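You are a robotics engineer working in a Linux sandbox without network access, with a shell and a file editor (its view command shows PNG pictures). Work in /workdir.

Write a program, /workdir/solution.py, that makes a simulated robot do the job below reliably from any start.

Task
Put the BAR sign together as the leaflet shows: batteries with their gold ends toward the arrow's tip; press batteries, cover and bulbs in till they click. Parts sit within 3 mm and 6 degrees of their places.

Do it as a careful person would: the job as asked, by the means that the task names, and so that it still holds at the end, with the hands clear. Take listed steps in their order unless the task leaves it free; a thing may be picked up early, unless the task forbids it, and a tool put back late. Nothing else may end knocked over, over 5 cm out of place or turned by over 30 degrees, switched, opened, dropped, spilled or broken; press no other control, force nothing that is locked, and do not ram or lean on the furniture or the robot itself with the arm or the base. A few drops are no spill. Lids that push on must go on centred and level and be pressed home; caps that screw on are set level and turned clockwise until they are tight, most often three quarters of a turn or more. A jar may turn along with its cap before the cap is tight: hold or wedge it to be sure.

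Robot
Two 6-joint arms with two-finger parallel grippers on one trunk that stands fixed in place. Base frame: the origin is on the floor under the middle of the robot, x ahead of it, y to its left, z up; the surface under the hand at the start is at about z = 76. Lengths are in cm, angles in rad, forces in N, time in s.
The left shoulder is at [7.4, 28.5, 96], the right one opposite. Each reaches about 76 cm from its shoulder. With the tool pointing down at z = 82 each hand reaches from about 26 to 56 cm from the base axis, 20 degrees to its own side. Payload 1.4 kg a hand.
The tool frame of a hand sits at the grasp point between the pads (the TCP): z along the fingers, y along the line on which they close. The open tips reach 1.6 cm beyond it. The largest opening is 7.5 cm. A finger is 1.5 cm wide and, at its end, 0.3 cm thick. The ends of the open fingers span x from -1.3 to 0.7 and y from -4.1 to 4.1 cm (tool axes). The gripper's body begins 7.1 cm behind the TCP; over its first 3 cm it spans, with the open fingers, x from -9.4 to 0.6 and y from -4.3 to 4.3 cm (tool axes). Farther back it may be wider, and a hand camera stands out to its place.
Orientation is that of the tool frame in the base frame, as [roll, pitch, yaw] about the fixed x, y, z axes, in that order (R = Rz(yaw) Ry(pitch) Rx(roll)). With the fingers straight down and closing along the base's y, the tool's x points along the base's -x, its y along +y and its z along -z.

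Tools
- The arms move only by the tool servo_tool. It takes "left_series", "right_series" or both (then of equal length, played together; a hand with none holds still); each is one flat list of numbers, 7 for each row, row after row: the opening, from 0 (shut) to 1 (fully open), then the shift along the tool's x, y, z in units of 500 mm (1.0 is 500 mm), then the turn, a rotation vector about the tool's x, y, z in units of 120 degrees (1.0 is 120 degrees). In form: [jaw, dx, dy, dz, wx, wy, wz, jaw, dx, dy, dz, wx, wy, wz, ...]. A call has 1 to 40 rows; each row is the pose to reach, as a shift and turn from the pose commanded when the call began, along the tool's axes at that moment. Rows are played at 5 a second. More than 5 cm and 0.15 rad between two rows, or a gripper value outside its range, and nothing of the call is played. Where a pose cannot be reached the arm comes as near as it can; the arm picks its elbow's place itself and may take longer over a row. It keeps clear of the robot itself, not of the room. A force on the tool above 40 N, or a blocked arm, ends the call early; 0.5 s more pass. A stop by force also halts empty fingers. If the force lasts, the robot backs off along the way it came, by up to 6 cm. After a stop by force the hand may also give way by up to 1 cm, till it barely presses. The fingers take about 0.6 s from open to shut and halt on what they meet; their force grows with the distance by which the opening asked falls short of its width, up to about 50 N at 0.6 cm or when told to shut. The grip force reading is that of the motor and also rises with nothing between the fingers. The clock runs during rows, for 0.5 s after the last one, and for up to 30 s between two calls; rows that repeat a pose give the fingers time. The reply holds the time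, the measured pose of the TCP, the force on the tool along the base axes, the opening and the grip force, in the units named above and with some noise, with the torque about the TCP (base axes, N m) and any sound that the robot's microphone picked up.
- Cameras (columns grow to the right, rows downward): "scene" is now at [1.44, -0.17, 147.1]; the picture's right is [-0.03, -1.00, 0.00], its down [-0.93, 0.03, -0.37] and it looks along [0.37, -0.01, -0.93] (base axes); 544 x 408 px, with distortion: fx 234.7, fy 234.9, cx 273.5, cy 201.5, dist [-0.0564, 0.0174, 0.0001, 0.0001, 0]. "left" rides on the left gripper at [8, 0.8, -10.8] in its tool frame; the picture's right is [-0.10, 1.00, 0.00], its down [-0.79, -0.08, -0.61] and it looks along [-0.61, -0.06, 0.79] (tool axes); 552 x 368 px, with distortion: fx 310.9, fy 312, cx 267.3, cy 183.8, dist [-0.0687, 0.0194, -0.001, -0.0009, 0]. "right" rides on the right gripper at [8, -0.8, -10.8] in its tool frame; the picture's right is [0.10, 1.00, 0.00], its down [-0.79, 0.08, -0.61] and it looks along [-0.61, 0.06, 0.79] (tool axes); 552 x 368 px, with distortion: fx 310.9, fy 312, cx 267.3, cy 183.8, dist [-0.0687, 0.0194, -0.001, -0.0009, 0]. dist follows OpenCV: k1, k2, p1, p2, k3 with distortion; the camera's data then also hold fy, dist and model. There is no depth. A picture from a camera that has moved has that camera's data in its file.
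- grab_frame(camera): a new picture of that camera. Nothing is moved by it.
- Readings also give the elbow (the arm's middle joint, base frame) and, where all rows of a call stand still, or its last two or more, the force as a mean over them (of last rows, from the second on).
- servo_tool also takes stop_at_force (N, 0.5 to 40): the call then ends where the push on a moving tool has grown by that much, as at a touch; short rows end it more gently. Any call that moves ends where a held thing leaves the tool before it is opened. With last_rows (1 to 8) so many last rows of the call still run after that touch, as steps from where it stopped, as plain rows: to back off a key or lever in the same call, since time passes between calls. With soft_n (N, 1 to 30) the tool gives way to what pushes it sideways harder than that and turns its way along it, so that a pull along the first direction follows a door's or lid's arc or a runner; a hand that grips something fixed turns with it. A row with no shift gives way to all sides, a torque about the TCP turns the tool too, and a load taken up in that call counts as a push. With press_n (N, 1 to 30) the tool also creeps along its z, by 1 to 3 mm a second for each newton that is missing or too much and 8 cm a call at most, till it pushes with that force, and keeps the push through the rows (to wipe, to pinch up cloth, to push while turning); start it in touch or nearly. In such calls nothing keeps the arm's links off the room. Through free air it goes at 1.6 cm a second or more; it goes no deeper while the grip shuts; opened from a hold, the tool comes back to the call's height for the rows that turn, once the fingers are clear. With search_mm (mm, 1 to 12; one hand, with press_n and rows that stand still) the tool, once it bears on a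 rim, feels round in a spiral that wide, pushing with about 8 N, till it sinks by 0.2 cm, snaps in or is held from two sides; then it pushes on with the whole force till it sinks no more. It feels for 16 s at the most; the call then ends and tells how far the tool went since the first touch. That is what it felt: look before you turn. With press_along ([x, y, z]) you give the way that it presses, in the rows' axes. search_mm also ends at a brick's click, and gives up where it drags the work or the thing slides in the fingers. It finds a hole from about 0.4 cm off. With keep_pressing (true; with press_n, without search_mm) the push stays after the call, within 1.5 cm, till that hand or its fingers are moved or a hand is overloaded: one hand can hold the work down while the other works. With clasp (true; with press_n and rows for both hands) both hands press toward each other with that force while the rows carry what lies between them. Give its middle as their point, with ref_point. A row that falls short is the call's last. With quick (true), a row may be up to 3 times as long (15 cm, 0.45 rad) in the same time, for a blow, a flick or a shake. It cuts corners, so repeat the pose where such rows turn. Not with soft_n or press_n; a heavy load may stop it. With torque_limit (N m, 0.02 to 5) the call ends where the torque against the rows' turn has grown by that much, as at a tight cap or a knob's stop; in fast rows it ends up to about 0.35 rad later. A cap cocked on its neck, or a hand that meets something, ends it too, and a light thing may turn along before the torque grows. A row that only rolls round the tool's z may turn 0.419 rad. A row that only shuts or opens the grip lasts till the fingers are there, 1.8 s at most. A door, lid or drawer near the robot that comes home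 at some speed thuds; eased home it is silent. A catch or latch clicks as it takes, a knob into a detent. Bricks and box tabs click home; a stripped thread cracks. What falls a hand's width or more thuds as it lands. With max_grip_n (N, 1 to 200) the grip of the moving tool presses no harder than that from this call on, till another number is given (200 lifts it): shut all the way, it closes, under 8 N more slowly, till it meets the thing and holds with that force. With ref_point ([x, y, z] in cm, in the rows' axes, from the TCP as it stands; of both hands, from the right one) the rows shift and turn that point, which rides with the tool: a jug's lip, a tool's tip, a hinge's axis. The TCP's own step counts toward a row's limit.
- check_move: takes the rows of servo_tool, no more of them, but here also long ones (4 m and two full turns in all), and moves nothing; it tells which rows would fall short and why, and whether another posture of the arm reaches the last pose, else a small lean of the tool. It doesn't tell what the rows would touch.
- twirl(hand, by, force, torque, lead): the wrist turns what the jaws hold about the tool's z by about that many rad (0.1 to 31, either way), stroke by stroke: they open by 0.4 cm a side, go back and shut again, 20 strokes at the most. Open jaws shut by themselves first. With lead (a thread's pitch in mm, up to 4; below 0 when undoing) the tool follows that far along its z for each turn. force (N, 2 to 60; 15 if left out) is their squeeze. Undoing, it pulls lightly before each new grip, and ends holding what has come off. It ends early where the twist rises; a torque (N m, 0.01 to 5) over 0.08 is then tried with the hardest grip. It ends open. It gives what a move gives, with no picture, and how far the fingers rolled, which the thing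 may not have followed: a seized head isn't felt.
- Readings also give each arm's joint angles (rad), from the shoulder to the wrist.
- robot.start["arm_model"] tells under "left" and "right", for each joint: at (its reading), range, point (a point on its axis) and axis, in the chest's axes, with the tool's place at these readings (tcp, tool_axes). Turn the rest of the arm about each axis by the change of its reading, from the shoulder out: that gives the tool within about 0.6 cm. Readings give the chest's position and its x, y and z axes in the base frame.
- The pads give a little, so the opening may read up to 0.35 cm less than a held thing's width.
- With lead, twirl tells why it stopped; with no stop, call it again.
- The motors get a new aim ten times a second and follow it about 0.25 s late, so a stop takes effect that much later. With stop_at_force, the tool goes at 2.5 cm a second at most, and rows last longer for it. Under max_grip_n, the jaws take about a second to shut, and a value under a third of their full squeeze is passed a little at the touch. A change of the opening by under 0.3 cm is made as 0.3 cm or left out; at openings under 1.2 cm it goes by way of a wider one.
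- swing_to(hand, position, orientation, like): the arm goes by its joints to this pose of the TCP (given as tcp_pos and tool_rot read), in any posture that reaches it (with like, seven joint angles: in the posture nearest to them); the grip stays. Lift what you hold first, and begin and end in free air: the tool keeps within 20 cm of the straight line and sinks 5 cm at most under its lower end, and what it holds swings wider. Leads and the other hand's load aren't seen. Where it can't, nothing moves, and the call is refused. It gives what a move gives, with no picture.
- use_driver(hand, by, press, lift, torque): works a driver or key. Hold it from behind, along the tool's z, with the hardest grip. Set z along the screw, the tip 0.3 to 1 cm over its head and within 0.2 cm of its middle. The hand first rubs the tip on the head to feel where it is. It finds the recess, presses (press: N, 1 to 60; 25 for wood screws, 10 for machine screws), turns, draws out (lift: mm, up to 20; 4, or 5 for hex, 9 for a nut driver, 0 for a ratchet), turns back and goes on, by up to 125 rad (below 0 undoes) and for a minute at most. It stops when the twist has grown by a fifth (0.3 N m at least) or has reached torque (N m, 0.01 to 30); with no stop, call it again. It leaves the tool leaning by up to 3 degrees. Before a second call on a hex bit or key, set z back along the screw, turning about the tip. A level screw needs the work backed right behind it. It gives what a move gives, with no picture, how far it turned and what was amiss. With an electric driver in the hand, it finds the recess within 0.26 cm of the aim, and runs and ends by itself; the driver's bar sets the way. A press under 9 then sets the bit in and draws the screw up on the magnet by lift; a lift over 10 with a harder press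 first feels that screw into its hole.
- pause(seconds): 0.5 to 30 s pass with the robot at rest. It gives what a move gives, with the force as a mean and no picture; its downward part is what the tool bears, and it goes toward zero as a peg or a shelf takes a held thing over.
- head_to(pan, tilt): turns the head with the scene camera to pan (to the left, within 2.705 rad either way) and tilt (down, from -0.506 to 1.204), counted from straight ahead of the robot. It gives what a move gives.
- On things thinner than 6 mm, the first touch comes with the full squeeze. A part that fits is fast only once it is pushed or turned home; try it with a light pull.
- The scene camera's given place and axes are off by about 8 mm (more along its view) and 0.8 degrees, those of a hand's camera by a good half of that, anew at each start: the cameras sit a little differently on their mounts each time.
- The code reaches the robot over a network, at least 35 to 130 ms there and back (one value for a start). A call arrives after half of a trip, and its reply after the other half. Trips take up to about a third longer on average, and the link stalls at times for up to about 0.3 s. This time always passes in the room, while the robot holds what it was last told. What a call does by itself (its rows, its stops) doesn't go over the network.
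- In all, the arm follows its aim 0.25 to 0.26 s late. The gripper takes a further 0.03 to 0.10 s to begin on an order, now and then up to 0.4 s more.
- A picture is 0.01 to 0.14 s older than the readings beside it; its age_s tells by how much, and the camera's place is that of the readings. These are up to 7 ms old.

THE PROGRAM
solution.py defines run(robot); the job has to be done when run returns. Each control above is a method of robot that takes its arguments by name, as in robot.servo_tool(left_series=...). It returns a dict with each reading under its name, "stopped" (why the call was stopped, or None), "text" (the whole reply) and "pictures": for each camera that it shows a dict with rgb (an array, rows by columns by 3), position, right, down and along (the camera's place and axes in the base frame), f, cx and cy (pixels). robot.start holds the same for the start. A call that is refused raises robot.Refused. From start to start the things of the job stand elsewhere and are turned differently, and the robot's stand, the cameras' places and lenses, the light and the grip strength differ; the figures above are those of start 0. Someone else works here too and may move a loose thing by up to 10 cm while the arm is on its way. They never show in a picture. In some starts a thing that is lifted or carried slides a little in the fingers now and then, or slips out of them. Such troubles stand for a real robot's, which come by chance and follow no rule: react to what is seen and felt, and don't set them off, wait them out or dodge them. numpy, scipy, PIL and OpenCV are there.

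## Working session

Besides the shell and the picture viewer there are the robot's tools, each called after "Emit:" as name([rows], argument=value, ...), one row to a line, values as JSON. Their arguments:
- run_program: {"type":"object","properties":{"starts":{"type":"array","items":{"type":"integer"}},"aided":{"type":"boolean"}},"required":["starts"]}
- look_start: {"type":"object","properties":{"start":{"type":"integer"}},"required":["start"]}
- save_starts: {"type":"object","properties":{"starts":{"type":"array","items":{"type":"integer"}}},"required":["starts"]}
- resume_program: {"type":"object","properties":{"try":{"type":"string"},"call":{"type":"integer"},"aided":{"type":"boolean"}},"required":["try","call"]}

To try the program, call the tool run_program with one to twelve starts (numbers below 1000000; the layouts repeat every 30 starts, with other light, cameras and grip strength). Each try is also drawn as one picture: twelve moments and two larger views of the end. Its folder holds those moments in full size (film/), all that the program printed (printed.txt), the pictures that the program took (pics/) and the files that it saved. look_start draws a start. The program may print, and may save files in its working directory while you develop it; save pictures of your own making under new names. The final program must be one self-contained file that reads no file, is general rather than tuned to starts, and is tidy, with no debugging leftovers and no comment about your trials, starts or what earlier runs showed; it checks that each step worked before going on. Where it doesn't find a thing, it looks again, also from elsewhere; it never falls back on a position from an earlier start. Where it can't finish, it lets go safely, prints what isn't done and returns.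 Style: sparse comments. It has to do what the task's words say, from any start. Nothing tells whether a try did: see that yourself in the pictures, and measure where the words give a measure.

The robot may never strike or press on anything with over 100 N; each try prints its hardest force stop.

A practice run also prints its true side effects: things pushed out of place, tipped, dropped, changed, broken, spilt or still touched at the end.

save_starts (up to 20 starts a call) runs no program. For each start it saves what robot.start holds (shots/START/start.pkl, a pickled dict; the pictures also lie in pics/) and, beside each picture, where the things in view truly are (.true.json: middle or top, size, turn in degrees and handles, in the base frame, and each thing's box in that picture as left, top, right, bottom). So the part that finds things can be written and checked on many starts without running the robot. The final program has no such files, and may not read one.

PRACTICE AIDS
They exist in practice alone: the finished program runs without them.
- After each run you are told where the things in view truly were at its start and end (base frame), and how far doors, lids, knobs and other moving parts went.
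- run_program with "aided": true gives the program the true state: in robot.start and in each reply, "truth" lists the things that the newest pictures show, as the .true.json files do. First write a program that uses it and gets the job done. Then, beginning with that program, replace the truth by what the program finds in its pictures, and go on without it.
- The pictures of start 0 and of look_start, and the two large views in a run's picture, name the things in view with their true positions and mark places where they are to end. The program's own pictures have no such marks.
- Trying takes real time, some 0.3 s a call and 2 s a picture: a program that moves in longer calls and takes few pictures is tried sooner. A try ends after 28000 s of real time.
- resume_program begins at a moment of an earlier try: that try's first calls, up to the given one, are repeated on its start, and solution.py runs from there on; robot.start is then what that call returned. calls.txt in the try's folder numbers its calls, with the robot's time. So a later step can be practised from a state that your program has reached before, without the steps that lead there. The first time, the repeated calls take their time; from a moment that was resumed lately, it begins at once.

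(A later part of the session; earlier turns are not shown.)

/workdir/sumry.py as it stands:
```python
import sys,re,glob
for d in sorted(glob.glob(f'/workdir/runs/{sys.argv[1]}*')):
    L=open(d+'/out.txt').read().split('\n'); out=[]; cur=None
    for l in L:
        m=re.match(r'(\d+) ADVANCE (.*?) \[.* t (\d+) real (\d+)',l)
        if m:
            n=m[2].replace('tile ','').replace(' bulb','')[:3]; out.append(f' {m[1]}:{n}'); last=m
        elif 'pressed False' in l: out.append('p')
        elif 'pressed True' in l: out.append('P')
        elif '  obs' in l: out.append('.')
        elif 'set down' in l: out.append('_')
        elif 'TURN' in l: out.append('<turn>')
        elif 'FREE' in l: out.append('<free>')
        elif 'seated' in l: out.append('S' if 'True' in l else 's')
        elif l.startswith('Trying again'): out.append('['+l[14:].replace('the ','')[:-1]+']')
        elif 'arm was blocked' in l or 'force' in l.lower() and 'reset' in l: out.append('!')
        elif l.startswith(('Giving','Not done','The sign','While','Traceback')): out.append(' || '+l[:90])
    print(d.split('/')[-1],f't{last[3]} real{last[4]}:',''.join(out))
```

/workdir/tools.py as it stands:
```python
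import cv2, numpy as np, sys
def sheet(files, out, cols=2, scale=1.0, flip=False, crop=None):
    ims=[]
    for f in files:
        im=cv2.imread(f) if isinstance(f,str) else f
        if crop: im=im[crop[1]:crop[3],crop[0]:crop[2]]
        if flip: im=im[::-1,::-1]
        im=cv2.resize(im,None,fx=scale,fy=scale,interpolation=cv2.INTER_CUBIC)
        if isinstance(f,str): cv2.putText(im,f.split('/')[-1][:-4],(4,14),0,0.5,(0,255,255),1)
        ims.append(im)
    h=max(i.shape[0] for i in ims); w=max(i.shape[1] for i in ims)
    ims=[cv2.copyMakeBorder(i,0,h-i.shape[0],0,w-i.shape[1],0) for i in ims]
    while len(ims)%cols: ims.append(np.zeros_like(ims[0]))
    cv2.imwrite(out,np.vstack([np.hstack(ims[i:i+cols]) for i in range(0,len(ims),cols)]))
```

Emit:
run_program(starts=[30,33,34,37,39,40,41,43,44,45,47,49], aided=true)

```text
start 30: the program ran to its end; ended at 880 s after 443 calls; force stops 0; side effects: none; picture: runs/032_start30/film.png
truly, at the start (base frame, cm): cream letter tile middle [55.3, -35.4, 78.2], turned -96.0 degrees; yellow letter tile middle [55.9, -28.0, 78.2], turned 111.0 degrees; teal letter tile middle [62.1, -19.5, 78.2], turned -81.0 degrees; yellow globe bulb middle [43.9, -21.5, 79.9], turned -90.0 degrees; yellow globe bulb middle [49.7, -21.5, 79.9], turned -90.0 degrees; white globe bulb middle [43.9, -33.5, 79.9], turned -90.0 degrees; white globe bulb middle [49.7, -33.5, 79.9], turned -90.0 degrees; yellow globe bulb middle [49.7, -27.5, 79.9], turned -90.0 degrees; yellow globe bulb middle [49.7, -39.5, 79.9], turned -90.0 degrees; white globe bulb middle [43.9, -39.5, 79.9], turned -90.0 degrees; yellow globe bulb middle [43.9, -27.5, 79.9], turned -90.0 degrees; battery middle [34.9, 18.8, 76.7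], turned 135.0 degrees; battery middle [38.9, 25.5, 77.4], turned -179.0 degrees; battery cover middle [66.0, -41.2, 78.2], turned 9.0 degrees; green project board middle [55.5, -5.5, 77.5], turned -90.0 degrees; arrow sign middle [56.0, 14.9, 78.8], turned -90.0 degrees
truly, at the end (base frame, cm): cream letter tile middle [55.9, 20.9, 80.0], turned -90.0 degrees; yellow letter tile middle [56.0, 15.5, 80.0], turned -90.0 degrees; teal letter tile middle [56.0, 10.1, 80.0], turned -90.0 degrees; yellow globe bulb middle [43.9, -21.5, 79.9], turned -90.0 degrees; yellow globe bulb middle [49.7, -21.5, 79.9], turned -90.0 degrees; white globe bulb middle [51.2, -2.4, 78.3], turned 52.0 degrees; white globe bulb middle [56.0, 4.9, 81.2], turned -61.0 degrees; yellow globe bulb middle [49.7, -27.5, 79.9], turned -90.0 degrees; yellow globe bulb middle [49.7, -39.5, 79.9], turned -90.0 degrees; white globe bulb middle [61.0, 15.1, 81.2], turned 178.0 degrees; yellow globe bulb middle [43.9, -27.5, 79.9], turned -90.0 degrees; battery cover middle [56.0, 28.4, 80.1], turned 90.0 degrees; teal t-shirt middle [29.1, 68.9, 79.1], its own corners (two of the hem, then the upper outer ends) [[25.9, 67.8, 76.9], [28.5, 67.1, 76.1], [34.9, 60.3, 76.1], [26.4, 78.9, 76.2]], the middle of its top edge [33.5, 70.6, 76.2], 21% lying open; blunt pencil middle [42.5, -65.1, 76.4], turned -91.0 degrees; blunt pencil middle [44.7, -65.1, 76.4], turned -90.0 degrees; folded booklet middle [51.0, 58.0, 76.1], turned 5.0 degrees
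truly, parts that move: coin tube rack slides from 0 (shut) to 40 (open) mm: -0 at the start, -0 to -0 on the way, -0 at the end; coin sorter crank turns from 0 (shut) to 360 (open) degrees: -0 at the start, -0 to -0 on the way, -0 at the end

start 33: the program ran to its end; ended at 998 s after 519 calls; force stops 0; side effects: none; picture: runs/032_start33/film.png
truly, at the start (base frame, cm): cream letter tile middle [63.5, -23.7, 78.2], turned 165.0 degrees; yellow letter tile middle [70.8, -23.8, 78.2], turned 82.0 degrees; teal letter tile middle [71.1, -30.6, 78.2], turned 9.0 degrees; yellow globe bulb middle [48.9, -16.5, 79.9], turned -90.0 degrees; yellow globe bulb middle [54.7, -16.5, 79.9], turned -90.0 degrees; white globe bulb middle [48.9, -28.5, 79.9], turned -90.0 degrees; white globe bulb middle [54.7, -28.5, 79.9], turned -90.0 degrees; yellow globe bulb middle [54.7, -22.5, 79.9], turned -90.0 degrees; yellow globe bulb middle [54.7, -34.5, 79.9], turned -90.0 degrees; white globe bulb middle [48.9, -34.5, 79.9], turned -90.0 degrees; yellow globe bulb middle [48.9, -22.5, 79.9], turned -90.0 degrees; battery middle [42.3, 19.4, 76.7], turned 114.0 degrees; battery middle [40.1, 32.9, 76.7], turned -144.0 degrees; battery cover middle [70.3, -39.4, 78.2], turned 102.0 degrees; blunt pencil middle [47.5, -60.1, 76.4], turned -91.0 degrees; arrow sign middle [61.0, 19.9, 78.8], turned -90.0 degrees
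truly, at the end (base frame, cm): cream letter tile middle [61.0, 26.0, 80.0], turned -90.0 degrees; yellow letter tile middle [61.0, 20.6, 80.0], turned -90.0 degrees; teal letter tile middle [61.0, 15.2, 80.0], turned -90.0 degrees; yellow globe bulb middle [67.1, 10.6, 81.2], turned -60.0 degrees; yellow globe bulb middle [61.1, 5.2, 81.2], turned -60.0 degrees; white globe bulb middle [66.1, 20.2, 81.2], turned 4.0 degrees; white globe bulb middle [56.1, 20.2, 81.2], turned 1.0 degrees; yellow globe bulb middle [55.1, 10.6, 81.2], turned -45.0 degrees; yellow globe bulb middle [56.0, 28.7, 81.2], turned 1.0 degrees; white globe bulb middle [61.1, 10.0, 81.2], turned 2.0 degrees; yellow globe bulb middle [66.0, 28.7, 81.2], turned 152.0 degrees; battery cover middle [61.0, 33.5, 80.1], turned 90.0 degrees; teal t-shirt middle [34.1, 73.9, 79.1], its own corners (two of the hem, then the upper outer ends) [[30.9, 72.8, 76.9], [33.5, 72.1, 76.1], [39.9, 65.3, 76.1], [31.4, 83.9, 76.2]], the middle of its top edge [38.5, 75.6, 76.2], 21% lying open; blunt pencil middle [47.5, -60.1, 76.4], turned -91.0 degrees; blunt pencil middle [49.7, -60.1, 76.4], turned -90.0 degrees; top right desk drawer middle [35.5, -52.0, 59.5], slid to 0.0 (shut 0.0, open 29.7)
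truly, parts that move: coin tube rack slides from 0 (shut) to 40 (open) mm: -0 at the start, -0 to -0 on the way, -0 at the end; coin sorter crank turns from 0 (shut) to 360 (open) degrees: -0 at the start, -0 to -0 on the way, -0 at the end; top right desk drawer slides from 0 (shut) to 297 (open) mm: 0 at the start, 0 to 0 on the way, 0 at the end

start 34: the program ran to its end; ended at 1150 s after 598 calls; force stops 0; side effects: none; picture: runs/032_start34/film.png
truly, at the start (base frame, cm): cream letter tile middle [57.1, -20.1, 78.2], turned -66.0 degrees; yellow letter tile middle [58.2, -30.6, 78.2], turned 88.0 degrees; teal letter tile middle [57.5, -43.5, 78.2], turned 173.0 degrees; yellow globe bulb middle [43.9, -21.5, 79.9], turned -90.0 degrees; yellow globe bulb middle [49.7, -21.5, 79.9], turned -90.0 degrees; white globe bulb middle [43.9, -33.5, 79.9], turned -90.0 degrees; white globe bulb middle [49.7, -33.5, 79.9], turned -90.0 degrees; yellow globe bulb middle [49.7, -27.5, 79.9], turned -90.0 degrees; yellow globe bulb middle [49.7, -39.5, 79.9], turned -90.0 degrees; white globe bulb middle [43.9, -39.5, 79.9], turned -90.0 degrees; yellow globe bulb middle [43.9, -27.5, 79.9], turned -90.0 degrees; battery middle [42.2, 10.6, 77.9], turned -99.0 degrees; battery middle [40.7, 29.3, 77.9], turned -168.0 degrees; battery cover middle [71.0, -39.7, 78.2], turned 59.0 degrees; blunt pencil middle [42.5, -65.1, 76.4], turned -91.0 degrees; arrow sign middle [56.0, 14.9, 78.8], turned -90.0 degrees
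truly, at the end (base frame, cm): cream letter tile middle [56.0, 20.9, 80.0], turned -90.0 degrees; yellow letter tile middle [56.0, 15.5, 80.0], turned -90.0 degrees; teal letter tile middle [56.0, 10.1, 80.0], turned -90.0 degrees; yellow globe bulb middle [62.1, 5.5, 81.2], turned -30.0 degrees; yellow globe bulb middle [56.1, 0.0, 81.2], turned -90.0 degrees; white globe bulb middle [61.0, 15.1, 81.2], turned -30.0 degrees; white globe bulb middle [51.0, 15.0, 81.2], turned -31.0 degrees; yellow globe bulb middle [50.1, 5.4, 81.2], turned -61.0 degrees; yellow globe bulb middle [51.0, 23.5, 81.2], turned -32.0 degrees; white globe bulb middle [56.1, 4.8, 81.2], turned -1.0 degrees; yellow globe bulb middle [61.0, 23.6, 81.2], turned 15.0 degrees; battery cover middle [56.0, 28.3, 80.1], turned -90.0 degrees; teal t-shirt middle [29.1, 68.9, 79.1], its own corners (two of the hem, then the upper outer ends) [[25.9, 67.8, 76.9], [28.5, 67.1, 76.1], [34.9, 60.3, 76.1], [26.4, 78.9, 76.2]], the middle of its top edge [33.5, 70.6, 76.2], 21% lying open; blunt pencil middle [42.5, -65.1, 76.4], turned -91.0 degrees; blunt pencil middle [44.7, -65.1, 76.4], turned -90.0 degrees; folded booklet middle [51.0, 58.0, 76.1], turned 5.0 degrees
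truly, parts that move: coin tube rack slides from 0 (shut) to 40 (open) mm: -0 at the start, -0 to -0 on the way, 0 at the end; coin sorter crank turns from 0 (shut) to 360 (open) degrees: -0 at the start, -0 to -0 on the way, -0 at the end

start 37: the program ran to its end; ended at 907 s after 505 calls; force stops 0; side effects: none; picture: runs/032_start37/film.png
truly, at the start (base frame, cm): cream letter tile middle [70.7, -33.7, 78.2], turned 162.0 degrees; yellow letter tile middle [66.3, -24.7, 78.2], turned 138.0 degrees; teal letter tile middle [60.8, -36.7, 78.2], turned -34.0 degrees; yellow globe bulb middle [48.9, -26.5, 79.9], turned -90.0 degrees; yellow globe bulb middle [54.7, -26.5, 79.9], turned -90.0 degrees; white globe bulb middle [48.9, -38.5, 79.9], turned -90.0 degrees; white globe bulb middle [54.7, -38.5, 79.9], turned -90.0 degrees; yellow globe bulb middle [54.7, -32.5, 79.9], turned -90.0 degrees; yellow globe bulb middle [54.7, -44.5, 79.9], turned -90.0 degrees; white globe bulb middle [48.9, -44.5, 79.9], turned -90.0 degrees; yellow globe bulb middle [48.9, -32.5, 79.9], turned -90.0 degrees; battery middle [41.4, 9.0, 76.7], turned 140.0 degrees; battery middle [43.3, 19.9, 76.7], turned -58.0 degrees; battery cover middle [71.3, -42.0, 78.2], turned -90.0 degrees; blunt pencil middle [47.5, -70.1, 76.4], turned -91.0 degrees; arrow sign middle [61.0, 9.9, 78.8], turned -90.0 degrees
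truly, at the end (base frame, cm): cream letter tile middle [60.9, 15.9, 80.0], turned -90.0 degrees; yellow letter tile middle [61.0, 10.5, 80.0], turned -89.0 degrees; teal letter tile middle [60.9, 5.1, 80.0], turned -90.0 degrees; yellow globe bulb middle [66.0, 18.6, 81.2], turned -12.0 degrees; yellow globe bulb middle [55.0, 0.5, 81.2], turned -59.0 degrees; white globe bulb middle [66.0, 10.1, 81.2], turned 3.0 degrees; white globe bulb middle [56.0, 10.1, 81.2], turned -14.0 degrees; yellow globe bulb middle [56.0, 18.6, 81.2], turned 1.0 degrees; yellow globe bulb middle [67.0, 0.5, 81.2], turned -104.0 degrees; white globe bulb middle [61.0, -0.1, 81.2], turned -14.0 degrees; yellow globe bulb middle [61.0, -4.9, 81.2], turned -45.0 degrees; battery cover middle [61.0, 23.4, 80.1], turned -90.0 degrees; teal t-shirt middle [34.1, 63.9, 79.1], its own corners (two of the hem, then the upper outer ends) [[30.9, 62.8, 76.9], [33.5, 62.1, 76.1], [39.9, 55.3, 76.1], [31.4, 73.9, 76.2]], the middle of its top edge [38.5, 65.6, 76.2], 21% lying open; folded booklet middle [56.0, 53.0, 76.1], turned 5.0 degrees; top left desk drawer middle [35.5, 59.6, 59.5], slid to 0.0 (shut 0.0, open 29.7); blunt pencil middle [47.5, -70.1, 76.4], turned -91.0 degrees
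truly, parts that move: coin tube rack slides from 0 (shut) to 40 (open) mm: -0 at the start, -0 to -0 on the way, -0 at the end; coin sorter crank turns from 0 (shut) to 360 (open) degrees: -0 at the start, -0 to -0 on the way, -0 at the end; top left desk drawer slides from 0 (shut) to 297 (open) mm: 0 at the start, 0 to 0 on the way, 0 at the end

start 39: the program ran to its end; ended at 912 s after 505 calls; force stops 0; side effects: none; picture: runs/032_start39/film.png
truly, at the start (base frame, cm): cream letter tile middle [61.0, -46.9, 78.2], turned -85.0 degrees; yellow letter tile middle [71.0, -31.0, 78.2], turned -90.0 degrees; teal letter tile middle [63.9, -29.9, 78.2], turned -4.0 degrees; yellow globe bulb middle [48.9, -26.5, 79.9], turned -90.0 degrees; yellow globe bulb middle [54.7, -26.5, 79.9], turned -90.0 degrees; white globe bulb middle [48.9, -38.5, 79.9], turned -90.0 degrees; white globe bulb middle [54.7, -38.5, 79.9], turned -90.0 degrees; yellow globe bulb middle [54.7, -32.5, 79.9], turned -90.0 degrees; yellow globe bulb middle [54.7, -44.5, 79.9], turned -90.0 degrees; white globe bulb middle [48.9, -44.5, 79.9], turned -90.0 degrees; yellow globe bulb middle [48.9, -32.5, 79.9], turned -90.0 degrees; battery middle [42.2, 10.7, 76.7], turned 141.0 degrees; battery middle [40.1, 20.9, 76.7], turned 145.0 degrees; battery cover middle [70.2, -40.6, 78.2], turned 36.0 degrees; arrow sign middle [61.0, 9.9, 78.8], turned -90.0 degrees; green project board middle [60.5, -10.5, 77.5], turned -90.0 degrees
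truly, at the end (base frame, cm): cream letter tile middle [57.9, 16.0, 80.0], turned -83.0 degrees; yellow letter tile middle [58.6, 10.6, 80.0], turned -83.0 degrees; teal letter tile middle [59.4, 5.3, 80.0], turned -83.0 degrees; yellow globe bulb middle [65.9, 1.5, 81.2], turned -22.0 degrees; yellow globe bulb middle [60.6, -4.7, 81.2], turned -67.0 degrees; white globe bulb middle [63.7, 10.8, 81.2], turned 161.0 degrees; white globe bulb middle [53.7, 9.6, 81.2], turned -38.0 degrees; yellow globe bulb middle [54.0, -0.1, 81.2], turned -67.0 degrees; yellow globe bulb middle [52.6, 18.0, 81.2], turned -22.0 degrees; white globe bulb middle [60.0, 0.1, 81.2], turned -22.0 degrees; yellow globe bulb middle [62.6, 19.3, 81.2], turned -22.0 degrees; battery cover middle [57.0, 23.4, 80.1], turned -83.0 degrees; teal t-shirt middle [34.1, 63.9, 79.1], its own corners (two of the hem, then the upper outer ends) [[30.9, 62.8, 76.9], [33.5, 62.1, 76.1], [39.9, 55.3, 76.1], [31.4, 73.9, 76.2]], the middle of its top edge [38.5, 65.6, 76.2], 21% lying open; blunt pencil middle [47.5, -70.1, 76.4], turned -91.0 degrees; folded booklet middle [56.0, 53.0, 76.1], turned 5.0 degrees; blunt pencil middle [49.7, -70.1, 76.4], turned -90.0 degrees
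truly, parts that move: coin tube rack slides from 0 (shut) to 40 (open) mm: -0 at the start, -0 to -0 on the way, -0 at the end; coin sorter crank turns from 0 (shut) to 360 (open) degrees: -0 at the start, -0 to -0 on the way, -0 at the end

start 40: the program ran to its end; ended at 996 s after 522 calls; force stops 0; side effects: none; picture: runs/032_start40/film.png
truly, at the start (base frame, cm): cream letter tile middle [60.8, -29.1, 78.2], turned 36.0 degrees; yellow letter tile middle [66.1, -17.3, 78.2], turned 74.0 degrees; teal letter tile middle [61.8, -36.5, 78.2], turned 95.0 degrees; yellow globe bulb middle [48.9, -16.5, 79.9], turned -90.0 degrees; yellow globe bulb middle [54.7, -16.5, 79.9], turned -90.0 degrees; white globe bulb middle [48.9, -28.5, 79.9], turned -90.0 degrees; white globe bulb middle [54.7, -28.5, 79.9], turned -90.0 degrees; yellow globe bulb middle [54.7, -22.5, 79.9], turned -90.0 degrees; yellow globe bulb middle [54.7, -34.5, 79.9], turned -90.0 degrees; white globe bulb middle [48.9, -34.5, 79.9], turned -90.0 degrees; yellow globe bulb middle [48.9, -22.5, 79.9], turned -90.0 degrees; battery middle [40.4, 13.2, 76.7], turned -39.0 degrees; battery middle [41.9, 37.9, 76.7], turned -158.0 degrees; battery cover middle [70.2, -26.3, 78.2], turned -110.0 degrees; blunt pencil middle [47.5, -60.1, 76.4], turned -91.0 degrees; blunt pencil middle [49.7, -60.1, 76.4], turned -90.0 degrees
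truly, at the end (base frame, cm): cream letter tile middle [60.9, 25.9, 80.0], turned -90.0 degrees; yellow letter tile middle [60.9, 20.5, 80.0], turned -90.0 degrees; teal letter tile middle [60.9, 15.2, 80.0], turned -90.0 degrees; yellow globe bulb middle [66.0, 28.6, 81.2], turned -45.0 degrees; yellow globe bulb middle [54.9, 10.5, 81.2], turned -29.0 degrees; white globe bulb middle [66.0, 20.1, 81.2], turned 0.0 degrees; white globe bulb middle [56.0, 20.1, 81.2], turned -15.0 degrees; yellow globe bulb middle [66.9, 10.5, 81.2], turned -30.0 degrees; yellow globe bulb middle [56.0, 28.6, 81.2], turned -1.0 degrees; white globe bulb middle [60.9, 9.9, 81.2], turned 180.0 degrees; yellow globe bulb middle [60.9, 5.1, 81.2], turned -31.0 degrees; battery cover middle [61.0, 33.4, 80.1], turned -90.0 degrees; teal t-shirt middle [34.1, 73.9, 79.1], its own corners (two of the hem, then the upper outer ends) [[30.9, 72.8, 76.9], [33.5, 72.2, 76.1], [39.9, 65.3, 76.1], [31.4, 83.9, 76.2]], the middle of its top edge [38.4, 75.6, 76.2], 21% lying open; blunt pencil middle [47.5, -60.1, 76.4], turned -91.0 degrees; blunt pencil middle [49.7, -60.1, 76.4], turned -90.0 degrees; top right desk drawer middle [35.5, -52.0, 59.5], slid to 0.0 (shut 0.0, open 29.7)
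truly, parts that move: coin tube rack slides from 0 (shut) to 40 (open) mm: -0 at the start, -0 to -0 on the way, -0 at the end; coin sorter crank turns from 0 (shut) to 360 (open) degrees: -0 at the start, -0 to -0 on the way, -0 at the end; top right desk drawer slides from 0 (shut) to 297 (open) mm: 0 at the start, 0 to 0 on the way, 0 at the end

start 41: the program ran to its end; ended at 989 s after 515 calls; force stops 0; side effects: none; picture: runs/032_start41/film.png
truly, at the start (base frame, cm): cream letter tile middle [60.6, -32.2, 78.2], turned -66.0 degrees; yellow letter tile middle [70.8, -17.4, 78.2], turned -7.0 degrees; teal letter tile middle [62.6, -40.3, 77.9], turned -20.0 degrees; yellow globe bulb middle [48.9, -16.5, 79.9], turned -90.0 degrees; yellow globe bulb middle [54.7, -16.5, 79.9], turned -90.0 degrees; white globe bulb middle [48.9, -28.5, 79.9], turned -90.0 degrees; white globe bulb middle [54.7, -28.5, 79.9], turned -90.0 degrees; yellow globe bulb middle [54.7, -22.5, 79.9], turned -90.0 degrees; yellow globe bulb middle [54.7, -34.5, 79.9], turned -90.0 degrees; white globe bulb middle [48.9, -34.5, 79.9], turned -90.0 degrees; yellow globe bulb middle [48.9, -22.5, 79.9], turned -90.0 degrees; battery middle [41.8, 23.3, 76.7], turned -139.0 degrees; battery middle [40.6, 28.1, 76.7], turned 50.0 degrees; battery cover middle [69.9, -26.8, 78.2], turned -17.0 degrees; blunt pencil middle [47.5, -60.1, 76.4], turned -91.0 degrees; blunt pencil middle [49.7, -60.1, 76.4], turned -90.0 degrees
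truly, at the end (base frame, cm): cream letter tile middle [61.0, 25.9, 80.0], turned -90.0 degrees; yellow letter tile middle [60.9, 20.5, 80.0], turned -90.0 degrees; teal letter tile middle [60.9, 15.1, 80.0], turned -90.0 degrees; yellow globe bulb middle [66.9, 10.5, 81.2], turned -60.0 degrees; yellow globe bulb middle [60.9, 5.1, 81.2], turned -74.0 degrees; white globe bulb middle [65.9, 20.1, 81.2], turned 16.0 degrees; white globe bulb middle [55.9, 20.1, 81.2], turned 1.0 degrees; yellow globe bulb middle [54.9, 10.5, 81.2], turned -75.0 degrees; yellow globe bulb middle [56.0, 28.6, 81.2], turned -15.0 degrees; white globe bulb middle [60.9, 9.9, 81.2], turned -28.0 degrees; yellow globe bulb middle [66.0, 28.6, 81.2], turned -179.0 degrees; battery cover middle [61.0, 33.4, 80.1], turned 90.0 degrees; teal t-shirt middle [34.1, 73.9, 79.1], its own corners (two of the hem, then the upper outer ends) [[30.9, 72.8, 76.9], [33.5, 72.1, 76.1], [39.9, 65.3, 76.1], [31.4, 83.9, 76.2]], the middle of its top edge [38.5, 75.6, 76.2], 21% lying open; blunt pencil middle [47.5, -60.1, 76.4], turned -91.0 degrees; blunt pencil middle [49.7, -60.1, 76.4], turned -90.0 degrees; top right desk drawer middle [35.5, -52.0, 59.5], slid to 0.0 (shut 0.0, open 29.7)
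truly, parts that move: coin tube rack slides from 0 (shut) to 40 (open) mm: -0 at the start, -0 to -0 on the way, -0 at the end; coin sorter crank turns from 0 (shut) to 360 (open) degrees: -0 at the start, -0 to -0 on the way, -0 at the end; top right desk drawer slides from 0 (shut) to 297 (open) mm: 0 at the start, 0 to 0 on the way, 0 at the end

start 43: the program ran to its end; ended at 859 s after 474 calls; force stops 0; side effects: none; picture: runs/032_start43/film.png
truly, at the start (base frame, cm): cream letter tile middle [58.8, -19.8, 78.2], turned 132.0 degrees; yellow letter tile middle [67.2, -31.0, 78.2], turned -88.0 degrees; teal letter tile middle [46.0, -44.9, 77.9], turned 90.0 degrees; yellow globe bulb middle [43.9, -21.5, 79.9], turned -90.0 degrees; yellow globe bulb middle [49.7, -21.5, 79.9], turned -90.0 degrees; white globe bulb middle [43.9, -33.5, 79.9], turned -90.0 degrees; white globe bulb middle [49.7, -33.5, 79.9], turned -90.0 degrees; yellow globe bulb middle [49.7, -27.5, 79.9], turned -90.0 degrees; yellow globe bulb middle [49.7, -39.5, 79.9], turned -90.0 degrees; white globe bulb middle [43.9, -39.5, 79.9], turned -90.0 degrees; yellow globe bulb middle [43.9, -27.5, 79.9], turned -90.0 degrees; battery middle [41.9, 12.0, 77.9], turned -108.0 degrees; battery middle [37.9, 28.1, 76.7], turned -129.0 degrees; battery cover middle [65.0, -41.2, 78.2], turned -6.0 degrees; blunt pencil middle [42.5, -65.1, 76.4], turned -91.0 degrees; blunt pencil middle [44.7, -65.1, 76.4], turned -90.0 degrees
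truly, at the end (base frame, cm): cream letter tile middle [56.0, 20.9, 80.0], turned -90.0 degrees; yellow letter tile middle [56.0, 15.5, 80.0], turned -90.0 degrees; teal letter tile middle [56.0, 10.1, 80.0], turned -90.0 degrees; yellow globe bulb middle [62.0, 5.5, 81.2], turned -29.0 degrees; yellow globe bulb middle [56.0, 0.1, 81.2], turned -45.0 degrees; white globe bulb middle [61.0, 15.1, 81.2], turned 1.0 degrees; white globe bulb middle [51.0, 15.1, 81.2], turned -90.0 degrees; yellow globe bulb middle [50.0, 5.5, 81.2], turned -45.0 degrees; yellow globe bulb middle [51.0, 23.6, 81.2], turned 135.0 degrees; white globe bulb middle [56.0, 4.9, 81.2], turned 1.0 degrees; yellow globe bulb middle [61.0, 23.6, 81.2], turned -30.0 degrees; battery cover middle [56.0, 28.4, 80.1], turned 90.0 degrees; teal t-shirt middle [29.1, 68.9, 79.1], its own corners (two of the hem, then the upper outer ends) [[25.9, 67.8, 76.9], [28.5, 67.1, 76.1], [34.9, 60.3, 76.1], [26.4, 78.9, 76.2]], the middle of its top edge [33.5, 70.6, 76.2], 21% lying open; blunt pencil middle [42.5, -65.1, 76.4], turned -91.0 degrees; blunt pencil middle [44.7, -65.1, 76.4], turned -90.0 degrees; folded booklet middle [51.0, 58.0, 76.1], turned 5.0 degrees
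truly, parts that move: coin tube rack slides from 0 (shut) to 40 (open) mm: -0 at the start, -0 to -0 on the way, -0 at the end; coin sorter crank turns from 0 (shut) to 360 (open) degrees: -0 at the start, -0 to -0 on the way, -0 at the end

start 44: the program ran to its end; ended at 960 s after 513 calls; force stops 0; side effects: none; picture: runs/032_start44/film.png
truly, at the start (base frame, cm): cream letter tile middle [60.8, -34.2, 78.2], turned 110.0 degrees; yellow letter tile middle [60.5, -24.7, 78.2], turned 66.0 degrees; teal letter tile middle [55.8, -50.1, 77.9], turned -101.0 degrees; yellow globe bulb middle [48.9, -26.5, 79.9], turned -90.0 degrees; yellow globe bulb middle [54.7, -26.5, 79.9], turned -90.0 degrees; white globe bulb middle [48.9, -38.5, 79.9], turned -90.0 degrees; white globe bulb middle [54.7, -38.5, 79.9], turned -90.0 degrees; yellow globe bulb middle [54.7, -32.5, 79.9], turned -90.0 degrees; yellow globe bulb middle [54.7, -44.5, 79.9], turned -90.0 degrees; white globe bulb middle [48.9, -44.5, 79.9], turned -90.0 degrees; yellow globe bulb middle [48.9, -32.5, 79.9], turned -90.0 degrees; battery middle [42.7, 8.6, 76.7], turned -146.0 degrees; battery middle [43.0, 15.4, 76.7], turned 47.0 degrees; battery cover middle [71.3, -42.0, 78.2], turned -90.0 degrees; blunt pencil middle [47.5, -70.1, 76.4], turned -91.0 degrees; arrow sign middle [61.0, 9.9, 78.8], turned -90.0 degrees
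truly, at the end (base frame, cm): cream letter tile middle [60.9, 15.9, 80.0], turned -90.0 degrees; yellow letter tile middle [60.9, 10.5, 80.0], turned -90.0 degrees; teal letter tile middle [60.9, 5.1, 80.0], turned -90.0 degrees; yellow globe bulb middle [66.0, 18.6, 81.2], turned -15.0 degrees; yellow globe bulb middle [55.0, 0.5, 81.2], turned -59.0 degrees; white globe bulb middle [66.0, 10.1, 81.2], turned 0.0 degrees; white globe bulb middle [56.0, 10.1, 81.2], turned 0.0 degrees; yellow globe bulb middle [56.0, 18.6, 81.2], turned -14.0 degrees; yellow globe bulb middle [67.0, 0.5, 81.2], turned 2.0 degrees; white globe bulb middle [61.0, -0.1, 81.2], turned -30.0 degrees; yellow globe bulb middle [61.0, -4.9, 81.2], turned -45.0 degrees; battery cover middle [61.0, 23.4, 80.1], turned -90.0 degrees; teal t-shirt middle [34.1, 63.9, 79.1], its own corners (two of the hem, then the upper outer ends) [[30.9, 62.8, 76.9], [33.5, 62.1, 76.1], [39.9, 55.3, 76.1], [31.4, 73.9, 76.2]], the middle of its top edge [38.5, 65.6, 76.2], 21% lying open; folded booklet middle [56.0, 53.0, 76.1], turned 5.0 degrees; blunt pencil middle [47.5, -70.1, 76.4], turned -91.0 degrees; top left desk drawer middle [35.5, 59.6, 59.5], slid to 0.0 (shut 0.0, open 29.7)
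truly, parts that move: coin tube rack slides from 0 (shut) to 40 (open) mm: -0 at the start, -0 to -0 on the way, -0 at the end; coin sorter crank turns from 0 (shut) to 360 (open) degrees: -0 at the start, -0 to -0 on the way, -0 at the end; top left desk drawer slides from 0 (shut) to 297 (open) mm: 0 at the start, 0 to 0 on the way, 0 at the end; top right desk drawer slides from 0 (shut) to 297 (open) mm: 0 at the start, 0 to 0 on the way, 0 at the end

start 45: the program ran to its end; ended at 1299 s after 732 calls; force stops 0; side effects: none; picture: runs/032_start45/film.png
truly, at the start (base frame, cm): cream letter tile middle [61.5, -14.0, 78.2], turned 154.0 degrees; yellow letter tile middle [71.2, -19.6, 78.2], turned 128.0 degrees; teal letter tile middle [62.6, -34.0, 78.2], turned -78.0 degrees; yellow globe bulb middle [48.9, -16.5, 79.9], turned -90.0 degrees; yellow globe bulb middle [54.7, -16.5, 79.9], turned -90.0 degrees; white globe bulb middle [48.9, -28.5, 79.9], turned -90.0 degrees; white globe bulb middle [54.7, -28.5, 79.9], turned -90.0 degrees; yellow globe bulb middle [54.7, -22.5, 79.9], turned -90.0 degrees; yellow globe bulb middle [54.7, -34.5, 79.9], turned -90.0 degrees; white globe bulb middle [48.9, -34.5, 79.9], turned -90.0 degrees; yellow globe bulb middle [48.9, -22.5, 79.9], turned -90.0 degrees; battery middle [46.1, 16.0, 77.9], turned -172.0 degrees; battery middle [40.4, 25.4, 76.7], turned 94.0 degrees; battery cover middle [71.8, -34.0, 78.2], turned -122.0 degrees; blunt pencil middle [47.5, -60.1, 76.4], turned -91.0 degrees; blunt pencil middle [49.7, -60.1, 76.4], turned -90.0 degrees
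truly, at the end (base frame, cm): cream letter tile middle [60.6, 26.1, 80.0], turned -89.0 degrees; yellow letter tile middle [60.7, 20.7, 80.0], turned -89.0 degrees; teal letter tile middle [60.8, 15.3, 80.0], turned -90.0 degrees; yellow globe bulb middle [66.8, 10.7, 81.2], turned -60.0 degrees; yellow globe bulb middle [60.8, 5.3, 81.2], turned -29.0 degrees; white globe bulb middle [65.7, 20.3, 81.2], turned 92.0 degrees; white globe bulb middle [55.7, 20.2, 81.2], turned -44.0 degrees; yellow globe bulb middle [54.8, 10.6, 81.2], turned -57.0 degrees; yellow globe bulb middle [55.6, 28.7, 81.2], turned 0.0 degrees; white globe bulb middle [60.8, 10.1, 81.2], turned -179.0 degrees; yellow globe bulb middle [65.6, 28.8, 81.2], turned -28.0 degrees; battery cover middle [60.6, 33.6, 80.1], turned -90.0 degrees; teal t-shirt middle [34.1, 73.9, 79.1], its own corners (two of the hem, then the upper outer ends) [[30.9, 72.8, 76.9], [33.5, 72.1, 76.1], [39.9, 65.3, 76.1], [31.4, 83.9, 76.2]], the middle of its top edge [38.5, 75.6, 76.2], 21% lying open; blunt pencil middle [47.5, -60.1, 76.4], turned -91.0 degrees; blunt pencil middle [49.7, -60.1, 76.4], turned -90.0 degrees; top right desk drawer middle [35.5, -52.0, 59.5], slid to 0.0 (shut 0.0, open 29.7)
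truly, parts that move: coin tube rack slides from 0 (shut) to 40 (open) mm: -0 at the start, -0 to -0 on the way, -0 at the end; coin sorter crank turns from 0 (shut) to 360 (open) degrees: -0 at the start, -0 to -0 on the way, -0 at the end; top right desk drawer slides from 0 (shut) to 297 (open) mm: 0 at the start, 0 to 0 on the way, 0 at the end

start 47: the program ran to its end; ended at 890 s after 492 calls; force stops 0; side effects: none; picture: runs/032_start47/film.png
truly, at the start (base frame, cm): cream letter tile middle [56.7, -32.0, 78.2], turned -90.0 degrees; yellow letter tile middle [65.0, -26.1, 78.2], turned -18.0 degrees; teal letter tile middle [57.4, -20.2, 78.2], turned 44.0 degrees; yellow globe bulb middle [43.9, -21.5, 79.9], turned -90.0 degrees; yellow globe bulb middle [49.7, -21.5, 79.9], turned -90.0 degrees; white globe bulb middle [43.9, -33.5, 79.9], turned -90.0 degrees; white globe bulb middle [49.7, -33.5, 79.9], turned -90.0 degrees; yellow globe bulb middle [49.7, -27.5, 79.9], turned -90.0 degrees; yellow globe bulb middle [49.7, -39.5, 79.9], turned -90.0 degrees; white globe bulb middle [43.9, -39.5, 79.9], turned -90.0 degrees; yellow globe bulb middle [43.9, -27.5, 79.9], turned -90.0 degrees; battery middle [37.2, 17.0, 76.7], turned -13.0 degrees; battery middle [34.4, 19.9, 76.7], turned -29.0 degrees; battery cover middle [63.3, -43.4, 78.2], turned -98.0 degrees; blunt pencil middle [42.5, -65.1, 76.4], turned -91.0 degrees; blunt pencil middle [44.7, -65.1, 76.4], turned -90.0 degrees
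truly, at the end (base frame, cm): cream letter tile middle [55.9, 20.9, 80.0], turned -90.0 degrees; yellow letter tile middle [55.9, 15.4, 80.0], turned -90.0 degrees; teal letter tile middle [56.0, 10.1, 80.0], turned -90.0 degrees; yellow globe bulb middle [62.0, 5.5, 81.2], turned -45.0 degrees; yellow globe bulb middle [56.0, 0.1, 81.2], turned -75.0 degrees; white globe bulb middle [60.9, 15.1, 81.2], turned 15.0 degrees; white globe bulb middle [50.9, 15.0, 81.2], turned -30.0 degrees; yellow globe bulb middle [50.0, 5.4, 81.2], turned -45.0 degrees; yellow globe bulb middle [50.9, 23.5, 81.2], turned -43.0 degrees; white globe bulb middle [56.0, 4.9, 81.2], turned 0.0 degrees; yellow globe bulb middle [60.9, 23.6, 81.2], turned -15.0 degrees; battery cover middle [55.9, 28.4, 80.1], turned -90.0 degrees; teal t-shirt middle [29.1, 68.9, 79.1], its own corners (two of the hem, then the upper outer ends) [[25.9, 67.8, 76.9], [28.5, 67.1, 76.1], [34.9, 60.3, 76.1], [26.4, 78.9, 76.2]], the middle of its top edge [33.5, 70.6, 76.2], 21% lying open; blunt pencil middle [42.5, -65.1, 76.4], turned -91.0 degrees; blunt pencil middle [44.7, -65.1, 76.4], turned -90.0 degrees; folded booklet middle [51.0, 58.0, 76.1], turned 5.0 degrees
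truly, parts that move: coin tube rack slides from 0 (shut) to 40 (open) mm: -0 at the start, -0 to -0 on the way, -0 at the end; coin sorter crank turns from 0 (shut) to 360 (open) degrees: -0 at the start, -0 to -0 on the way, -0 at the end

start 49: the program ran to its end; ended at 924 s after 490 calls; force stops 0; side effects: none; picture: runs/032_start49/film.png
truly, at the start (base frame, cm): cream letter tile middle [61.6, -22.5, 78.2], turned 66.0 degrees; yellow letter tile middle [71.0, -17.3, 78.2], turned -19.0 degrees; teal letter tile middle [61.7, -35.0, 78.2], turned -90.0 degrees; yellow globe bulb middle [48.9, -16.5, 79.9], turned -90.0 degrees; yellow globe bulb middle [54.7, -16.5, 79.9], turned -90.0 degrees; white globe bulb middle [48.9, -28.5, 79.9], turned -90.0 degrees; white globe bulb middle [54.7, -28.5, 79.9], turned -90.0 degrees; yellow globe bulb middle [54.7, -22.5, 79.9], turned -90.0 degrees; yellow globe bulb middle [54.7, -34.5, 79.9], turned -90.0 degrees; white globe bulb middle [48.9, -34.5, 79.9], turned -90.0 degrees; yellow globe bulb middle [48.9, -22.5, 79.9], turned -90.0 degrees; battery middle [42.3, 15.7, 76.7], turned -44.0 degrees; battery middle [41.9, 27.8, 76.7], turned -45.0 degrees; battery cover middle [74.5, -32.9, 78.2], turned 95.0 degrees; blunt pencil middle [47.5, -60.1, 76.4], turned -91.0 degrees; blunt pencil middle [49.7, -60.1, 76.4], turned -90.0 degrees
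truly, at the end (base frame, cm): cream letter tile middle [60.9, 25.9, 80.0], turned -90.0 degrees; yellow letter tile middle [60.9, 20.5, 80.0], turned -90.0 degrees; teal letter tile middle [60.9, 15.1, 80.0], turned -90.0 degrees; yellow globe bulb middle [66.9, 10.5, 81.2], turned -59.0 degrees; yellow globe bulb middle [60.9, 5.1, 81.2], turned -61.0 degrees; white globe bulb middle [65.9, 20.1, 81.2], turned 2.0 degrees; white globe bulb middle [55.9, 20.1, 81.2], turned -30.0 degrees; yellow globe bulb middle [54.9, 10.5, 81.2], turned -46.0 degrees; yellow globe bulb middle [55.9, 28.6, 81.2], turned -16.0 degrees; white globe bulb middle [60.9, 9.9, 81.2], turned 2.0 degrees; yellow globe bulb middle [65.9, 28.6, 81.2], turned 2.0 degrees; battery cover middle [60.9, 33.4, 80.1], turned 90.0 degrees; teal t-shirt middle [34.1, 73.9, 79.1], its own corners (two of the hem, then the upper outer ends) [[30.9, 72.8, 76.9], [33.5, 72.1, 76.1], [39.9, 65.3, 76.1], [31.4, 83.9, 76.2]], the middle of its top edge [38.5, 75.6, 76.2], 21% lying open; blunt pencil middle [47.5, -60.1, 76.4], turned -91.0 degrees; blunt pencil middle [49.7, -60.1, 76.4], turned -90.0 degrees; top right desk drawer middle [35.5, -52.0, 59.5], slid to 0.0 (shut 0.0, open 29.7)
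truly, parts that move: coin tube rack slides from 0 (shut) to 40 (open) mm: -0 at the start, -0 to -0 on the way, -0 at the end; coin sorter crank turns from 0 (shut) to 360 (open) degrees: -0 at the start, -0 to -0 on the way, -0 at the end; top right desk drawer slides from 0 (shut) to 297 (open) mm: 0 at the start, 0 to 0 on the way, 0 at the end
```

```bash
cd /workdir && python3 sumry.py 032
```

```text
032_start30 t865 real999:  31:bat...P 58:bat...P 80:cov_ 101:cov.....P 128:B_ 145:B...S 164:A_ 179:A...S 198:R_ 213:R....S 234:whi_ 252:whi_ 267:whi[white bulb is not where it was] 273:whi_ 294:whi...P 315:whi...P 340:whi<free><turn>[white bulb cannot be gripped] 342:whi<free><turn>[white bulb cannot be gripped] 348:whi<free><turn>[white bulb cannot be gripped] 354:whi<free><turn>[white bulb cannot be gripped] 360:whi<free><turn>[white bulb cannot be gripped] 366:whi<free><turn>[white bulb cannot be gripped] 372:whi<free><turn>[white bulb cannot be gripped] 378:whi<free><turn>[white bulb cannot be gripped] 384:whi<free><turn>[white bulb cannot be gripped] 390:whi<free><turn>[white bulb cannot be gripped] 396:whi<free><turn>[white bulb cannot be gripped] 402:whi<free><turn>[white bulb cannot be gripped] 408:whi<free><turn>[white bulb cannot be gripped] 414:whi<free><turn>[white bulb cannot be gripped] 420:whi<free><turn>[white bulb cannot be gripped] 426:whi<free><turn>[white bulb cannot be gripped] 432:whi<free><turn>[white bulb cannot be gripped] 438:whi<free><turn>[white bulb cannot be gripped] || Giving up: the white bulb is not in its place. || Not done: white bulb, yellow bulb, yellow bulb, yellow bulb, yellow bulb, yellow bulb
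032_start33 t953 real1227:  31:bat...P 56:bat...P 79:cov_ 101:cov[cover is not where it was] 106:cov...P 130:B_ 151:B...S 170:A_ 185:A...S 204:R_ 223:R...S 242:whi_ 259:whi...P 280:whi_ 297:whi........P 332:whi_ 349:whi...P 370:yel...P 394:yel_ 412:yel...P 433:yel...P 456:yel....P 480:yel_ 496:yel...P || The sign is assembled.
032_start34 t1108 real1396:  31:bat...P 54:bat...P 78:cov[a finger met something] 93:cov[a finger met something] 108:cov[a finger met something] 125:cov[a finger met something] 140:cov[a finger met something] 155:cov[a finger met something] 170:cov[a finger met something] 185:cov_ 208:cov...P 229:B_ 246:B...S 265:A_ 281:A...S 301:R_ 316:R...S 335:whi_ 353:whi...P 374:whi...P 397:whi_ 413:whi...P 434:yel...P 459:yel[a pose is out of reach] 476:yel_ 493:yel...P 514:yel...P 537:yel...P 559:yel_ 575:yel...P || The sign is assembled.
032_start37 t864 real1113:  30:bat_ 49:bat...P 69:bat...P 90:cov<free>_ 112:cov_ 126:cov...P 147:B_ 164:B...S 184:A_ 199:A.....S 224:R_ 240:R....S 261:whi_ 278:whi...P 300:whi...P 323:whi_ 339:whi...P 360:yel...P 381:yel_ 397:yel...P 419:yel....P 444:yel...P 466:yel_ 482:yel...P || The sign is assembled.
032_start39 t871 real1247:  31:bat[battery is not where it was] 42:bat...p..p..P 87:bat...P 114:cov_ 136:cov...P 157:B_ 172:B...S 191:A_ 206:A.....S 231:R_ 246:R...S 266:whi_ 284:whi...P 305:whi....P 330:whi....P 354:yel...P 376:yel_ 394:yel....P 417:yel....P 442:yel....P 466:yel_ 482:yel...P || The sign is assembled.
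032_start40 t952 real1204:  31:bat.....P 59:bat...P 82:cov<free>_ 108:cov_ 123:cov...P 144:B_ 159:B...S 178:A_ 193:A...S 212:R_ 227:R...S 246:whi_ 263:whi...P 284:whi_ 301:whi...P 322:whi_ 339:whi...P 360:yel_ 375:yel...P 396:yel...P 420:yel...P 443:yel_ 461:yel...P 482:yel_ 499:yel...P || The sign is assembled.
032_start41 t943 real1201:  31:bat_ 50:bat_ 65:bat...P 86:bat...P 107:cov_ 129:cov...P 150:B_ 165:B...S 184:A_ 199:A...S 218:R_ 233:R...S 252:whi_ 269:whi...P 290:whi_ 307:whi...P 328:whi_ 345:whi...P 366:yel...P 390:yel_ 408:yel...P 429:yel...P 452:yel...P 474:yel_ 490:yel....P || The sign is assembled.
032_start43 t817 real1025:  30:bat...P 55:bat...P 77:cov_ 95:cov...P 116:B_ 133:B...S 152:A_ 167:A...S 186:R_ 203:R...S 222:whi_ 239:whi...P 260:whi...P 283:whi_ 299:whi.....P 326:yel...P 351:yel_ 368:yel...P 389:yel...P 412:yel...P 434:yel_ 451:yel...P || The sign is assembled.
032_start44 t915 real1207:  31:bat_ 50:bat...!P 76:bat...P 97:cov<free>_ 119:cov_ 133:cov....P 156:B_ 173:B[tile B is not where it was] 178:B...S 199:A_ 216:A....S 237:R......S 264:whi_ 280:whi...P 301:whi...P 324:whi_ 340:whi.....P 365:yel...P 388:yel_ 404:yel.....P 429:yel...P 452:yel...P 474:yel_ 490:yel...P || The sign is assembled.
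032_start45 t1255 real1924:  30:bat...[a pose is out of reach]_ 59:bat....p..p....p...p..p....p....p...p[battery does not go in]_ 188:bat....P 214:bat...P 235:cov_ 255:cov....P 278:B_ 296:B...S 315:A_ 331:A...........S 370:R_ 386:R...S 405:whi_ 423:whi.....P 449:whi_ 466:whi...P 487:whi_ 505:whi....P 528:yel...P 552:yel_ 569:yel....P 592:yel_ 609:yel....P 632:yel_ 649:yel..........P 692:yel_ 709:yel...P || The sign is assembled.
032_start47 t849 real1111:  31:bat...P 57:bat...P 78:cov_ 98:cov...P 119:B_ 136:B...S 155:A_ 170:A[tile A is not where it was] 175:A....S 198:R_ 215:R...S 234:whi_ 251:whi.....P 276:whi....P 301:whi_ 317:whi...P 338:yel.....P 368:yel_ 385:yel....P 408:yel...P 431:yel...P 453:yel_ 469:yel...P || The sign is assembled.
032_start49 t881 real1121:  30:bat...P 54:bat[battery is not where it was] 58:bat...P 81:cov_ 103:cov...P 124:B_ 139:B...S 158:A_ 173:A...S 192:R_ 207:R....S 228:whi_ 245:whi...P 266:whi_ 283:whi...P 304:whi_ 321:whi...P 342:yel...P 366:yel_ 383:yel...P 404:yel...P 429:yel...P 451:yel_ 467:yel...P || The sign is assembled.
```

```bash
cd /workdir && awk '$1>=234 && $1<=350 || /Trying/' runs/032_start30/out.txt | sed 's/  */ /g' | cut -c1-190 | head -75
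```

```text
234 seated True T[56.0, 10.1, 80.0] y-90 t0
234 ADVANCE white bulb [0. 5.] t 411 real 466
237 spot white bulb 52/1.00 [ 42.96 -34.3 80.81] y-95 t1 T[43.9, -33.5, 79.9] y-90 t0
237 plan white bulb 9.3 right tilt 0 span 2.5 direct False
239 spot white bulb 50/1.00 [ 43.02 -34.12 80.92] y0 t2 T[43.9, -33.5, 79.9] y-90 t0
240 landed [0.02 0.05 0.02]
243 held 39/0.91 d[0.1 0. 0.01] [ 0. -1.6 -0. ] w2.35 at [-0.15 0. 0.63]
243 set down 
246 held 29/0.85 d[-0.02 0.01 0. ] [-0.2 -9.4 -0.1] w2.36 at [-0.18 0.01 0.63]
252 spot white bulb 51/0.71 [ 33.12 -16.59 77.5 ] y117 t75 T[34.1, -16.7, 77.1] y80 t78
252 ADVANCE white bulb [0. 5.] t 451 real 509
252 plan white bulb 10.4 right tilt 40 span 2.5 direct False
254 spot white bulb 69/0.96 [ 33.11 -16.38 77.68] y117 t77 T[34.1, -16.7, 77.1] y80 t78
256 landed [0.14 0.1 0.35]
259 held 48/0.92 d[0.01 0.03 0. ] [ 0.9 -1.2 -0.6] w2.3 at [-0.41 0.03 0.87]
259 set down 
261 held 50/0.98 d[-0.01 -0.02 -0.08] [ 1.2 0.5 -0.8] w2.3 at [-0.42 0.01 0.8 ]
267 spot white bulb 68/0.97 [45.17 -2.46 80.24] y30 t1 T[45.8, -1.6, 79.2] y16 t0
267 ADVANCE white bulb [0. 5.] t 476 real 544
267 plan white bulb 2.2 left tilt 30 span 2.5 direct True
270 spot white bulb nofit T[51.2, -2.4, 78.3] y52 t77
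Trying again: the white bulb is not where it was.
271 REVIEW
273 board [55.01 -6.52 77.2 ] y-91 t0 sign [55.7 14.29 77.2 ] y-91 t0
273 AUDIT [0.4 0.4 0.87 0.93 0.91 0.85]
273 ADVANCE white bulb [0. 5.] t 498 real 565
275 spot white bulb 52/0.72 [51.38 -3.42 78.73] y-3 t75 T[51.2, -2.4, 78.3] y52 t77
277 spot white bulb 51/0.71 [51.75 -3.23 78.22] y-2 t76 T[51.2, -2.4, 78.3] y52 t77
277 plan white bulb None
279 spot white bulb 52/1.00 [ 42.9 -40.29 80.85] y-91 t1 T[43.9, -39.5, 79.9] y-90 t0
279 plan white bulb 9.2 right tilt 0 span 2.5 direct False
281 spot white bulb 49/0.98 [ 42.98 -40.11 80.81] y-73 t2 T[43.9, -39.5, 79.9] y-90 t0
282 landed [-0.07 0.03 -0.07]
285 held 36/0.86 d[-0.04 0.01 -0.11] [-1.7 -1.7 -0. ] w2.36 at [-0.25 0.01 0.42]
285 set down 
288 held 33/0.80 d[-0.04 0.02 -0.04] [-0.6 -0.4 -0. ] w2.35 at [-0.29 0.03 0.38]
294 spot white bulb 56/1.00 [ 33.86 -18.17 79.05] y-135 t1 T[34.4, -17.6, 78.0] y120 t0
294 ADVANCE white bulb [0. 5.] t 542 real 614
294 plan white bulb 2.2 left tilt 30 span 2.5 direct True
297 spot white bulb 63/0.90 [ 33.59 -17.85 79.28] y-6 t1 T[34.4, -17.6, 78.0] y120 t0
298 landed [ 0.07 0.05 -0.02]
301 held 49/0.92 d[ 0.02 -0.03 0.11] [ 0.1 -1.7 -0.1] w2.35 at [-0.19 -0.03 0.7 ]
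303 obs [-0.12 0.23 3.18] [0.6 0.4 0.3] sign 277/0.89 held 46/0.87 d[-0.04 0.03 0.01] [-0.5 -0. 0.3] w2.36 T[60.9, 15.3, 84.4] y179 t2
305 obs [-0.1 0.05 1.47] [0.5 1. 0. ] sign 316/0.88 held 45/0.87 d[ 0.03 0. -0.04] [-0.3 0.6 0.2] w2.36 T[60.9, 15.2, 82.5] y178 t2
308 obs [-0.05 -0.05 0.13] [-1.3 -0.6 -0.1] sign 325/0.82 held 27/0.71 d[-0.04 -0.01 0.03] [ 0.9 -0.8 -0.5] w2.35 T[61.0, 15.1, 81.3] y178 t1
 310 servo l 6 [60.16 15.4 82.25] F [ 0. 0.4 15.9] w 2.36 snap
310 pressed True
315 ADVANCE white bulb [10.2 0. ] t 582 real 674
315 plan white bulb None
318 spot white bulb 52/1.00 [ 48.73 -34.44 80.86] y-89 t1 T[49.7, -33.5, 79.9] y-90 t0
318 plan white bulb 6.1 right tilt 35 span 2.5 direct True
320 spot white bulb 56/1.00 [ 48.67 -34.2 80.77] y-91 t2 T[49.7, -33.5, 79.9] y-90 t0
322 spot white bulb 56/1.00 [ 48.71 -34.28 80.77] y-101 t2 T[49.7, -33.5, 79.9] y-90 t0
323 landed [-0.06 -0.03 -0.11]
326 held 49/0.96 d[-0.08 -0. 0.13] [-1.4 0.1 1. ] w2.31 at [-0.4 -0. 0.68]
328 obs [ 0.03 -0.2 3.49] [ 0.3 -0.2 -0.3] sign 485/0.85 held 44/0.86 d[-0.05 -0.01 0.08] [-0.2 -0.4 0.1] w2.31 T[55.9, 4.7, 84.8] y-61 t1
330 obs [ 0.05 -0.14 1.73] [-0.4 -0.9 -0. ] sign 352/0.85 held 43/0.84 d[ 0.02 0.02 -0.04] [ 0.5 -0.2 -0.4] w2.31 T[56.0, 4.7, 82.7] y-61 t1
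333 obs [ 0.04 -0.02 0.06] [ 0.2 1.1 -0.2] sign 286/0.89 held 29/0.76 d[ 0. -0.03 0.02] [-0.4 0.6 0.3] w2.31 T[56.0, 4.9, 81.3] y-61 t0
 335 servo r 6 [55.27 4.06 81.78] F [ 2.5 1.8 16.9] w 2.31 snap
335 pressed True
340 ADVANCE white bulb [ 0. -5.] t 624 real 740
340 plan white bulb None
340 FREE white bulb
340 TURN white bulb
Trying again: the white bulb cannot be gripped.
340 REVIEW
342 board [55.01 -6.52 77.2 ] y-91 t0 sign [55.71 14.33 77.2 ] y-91 t0
342 AUDIT [0.4 0.4 0.87 0.93 0.9 0.85 0.9 0.95]
342 ADVANCE white bulb [ 0. -5.] t 631 real 748
344 spot white bulb 57/0.79 [51.31 -3.39 78.76] y-11 t76 T[51.2, -2.4, 78.3] y52 t77
346 spot white bulb 56/0.78 [51.84 -3.12 78.12] y-3 t76 T[51.2, -2.4, 78.3] y52 t77
346 plan white bulb None
346 FREE white bulb
346 TURN white bulb
Trying again: the white bulb cannot be gripped.
```

```bash
cd /workdir && python3 v.py 032_start30 267 270 273 275 277 346
```

```text
(no output)
```

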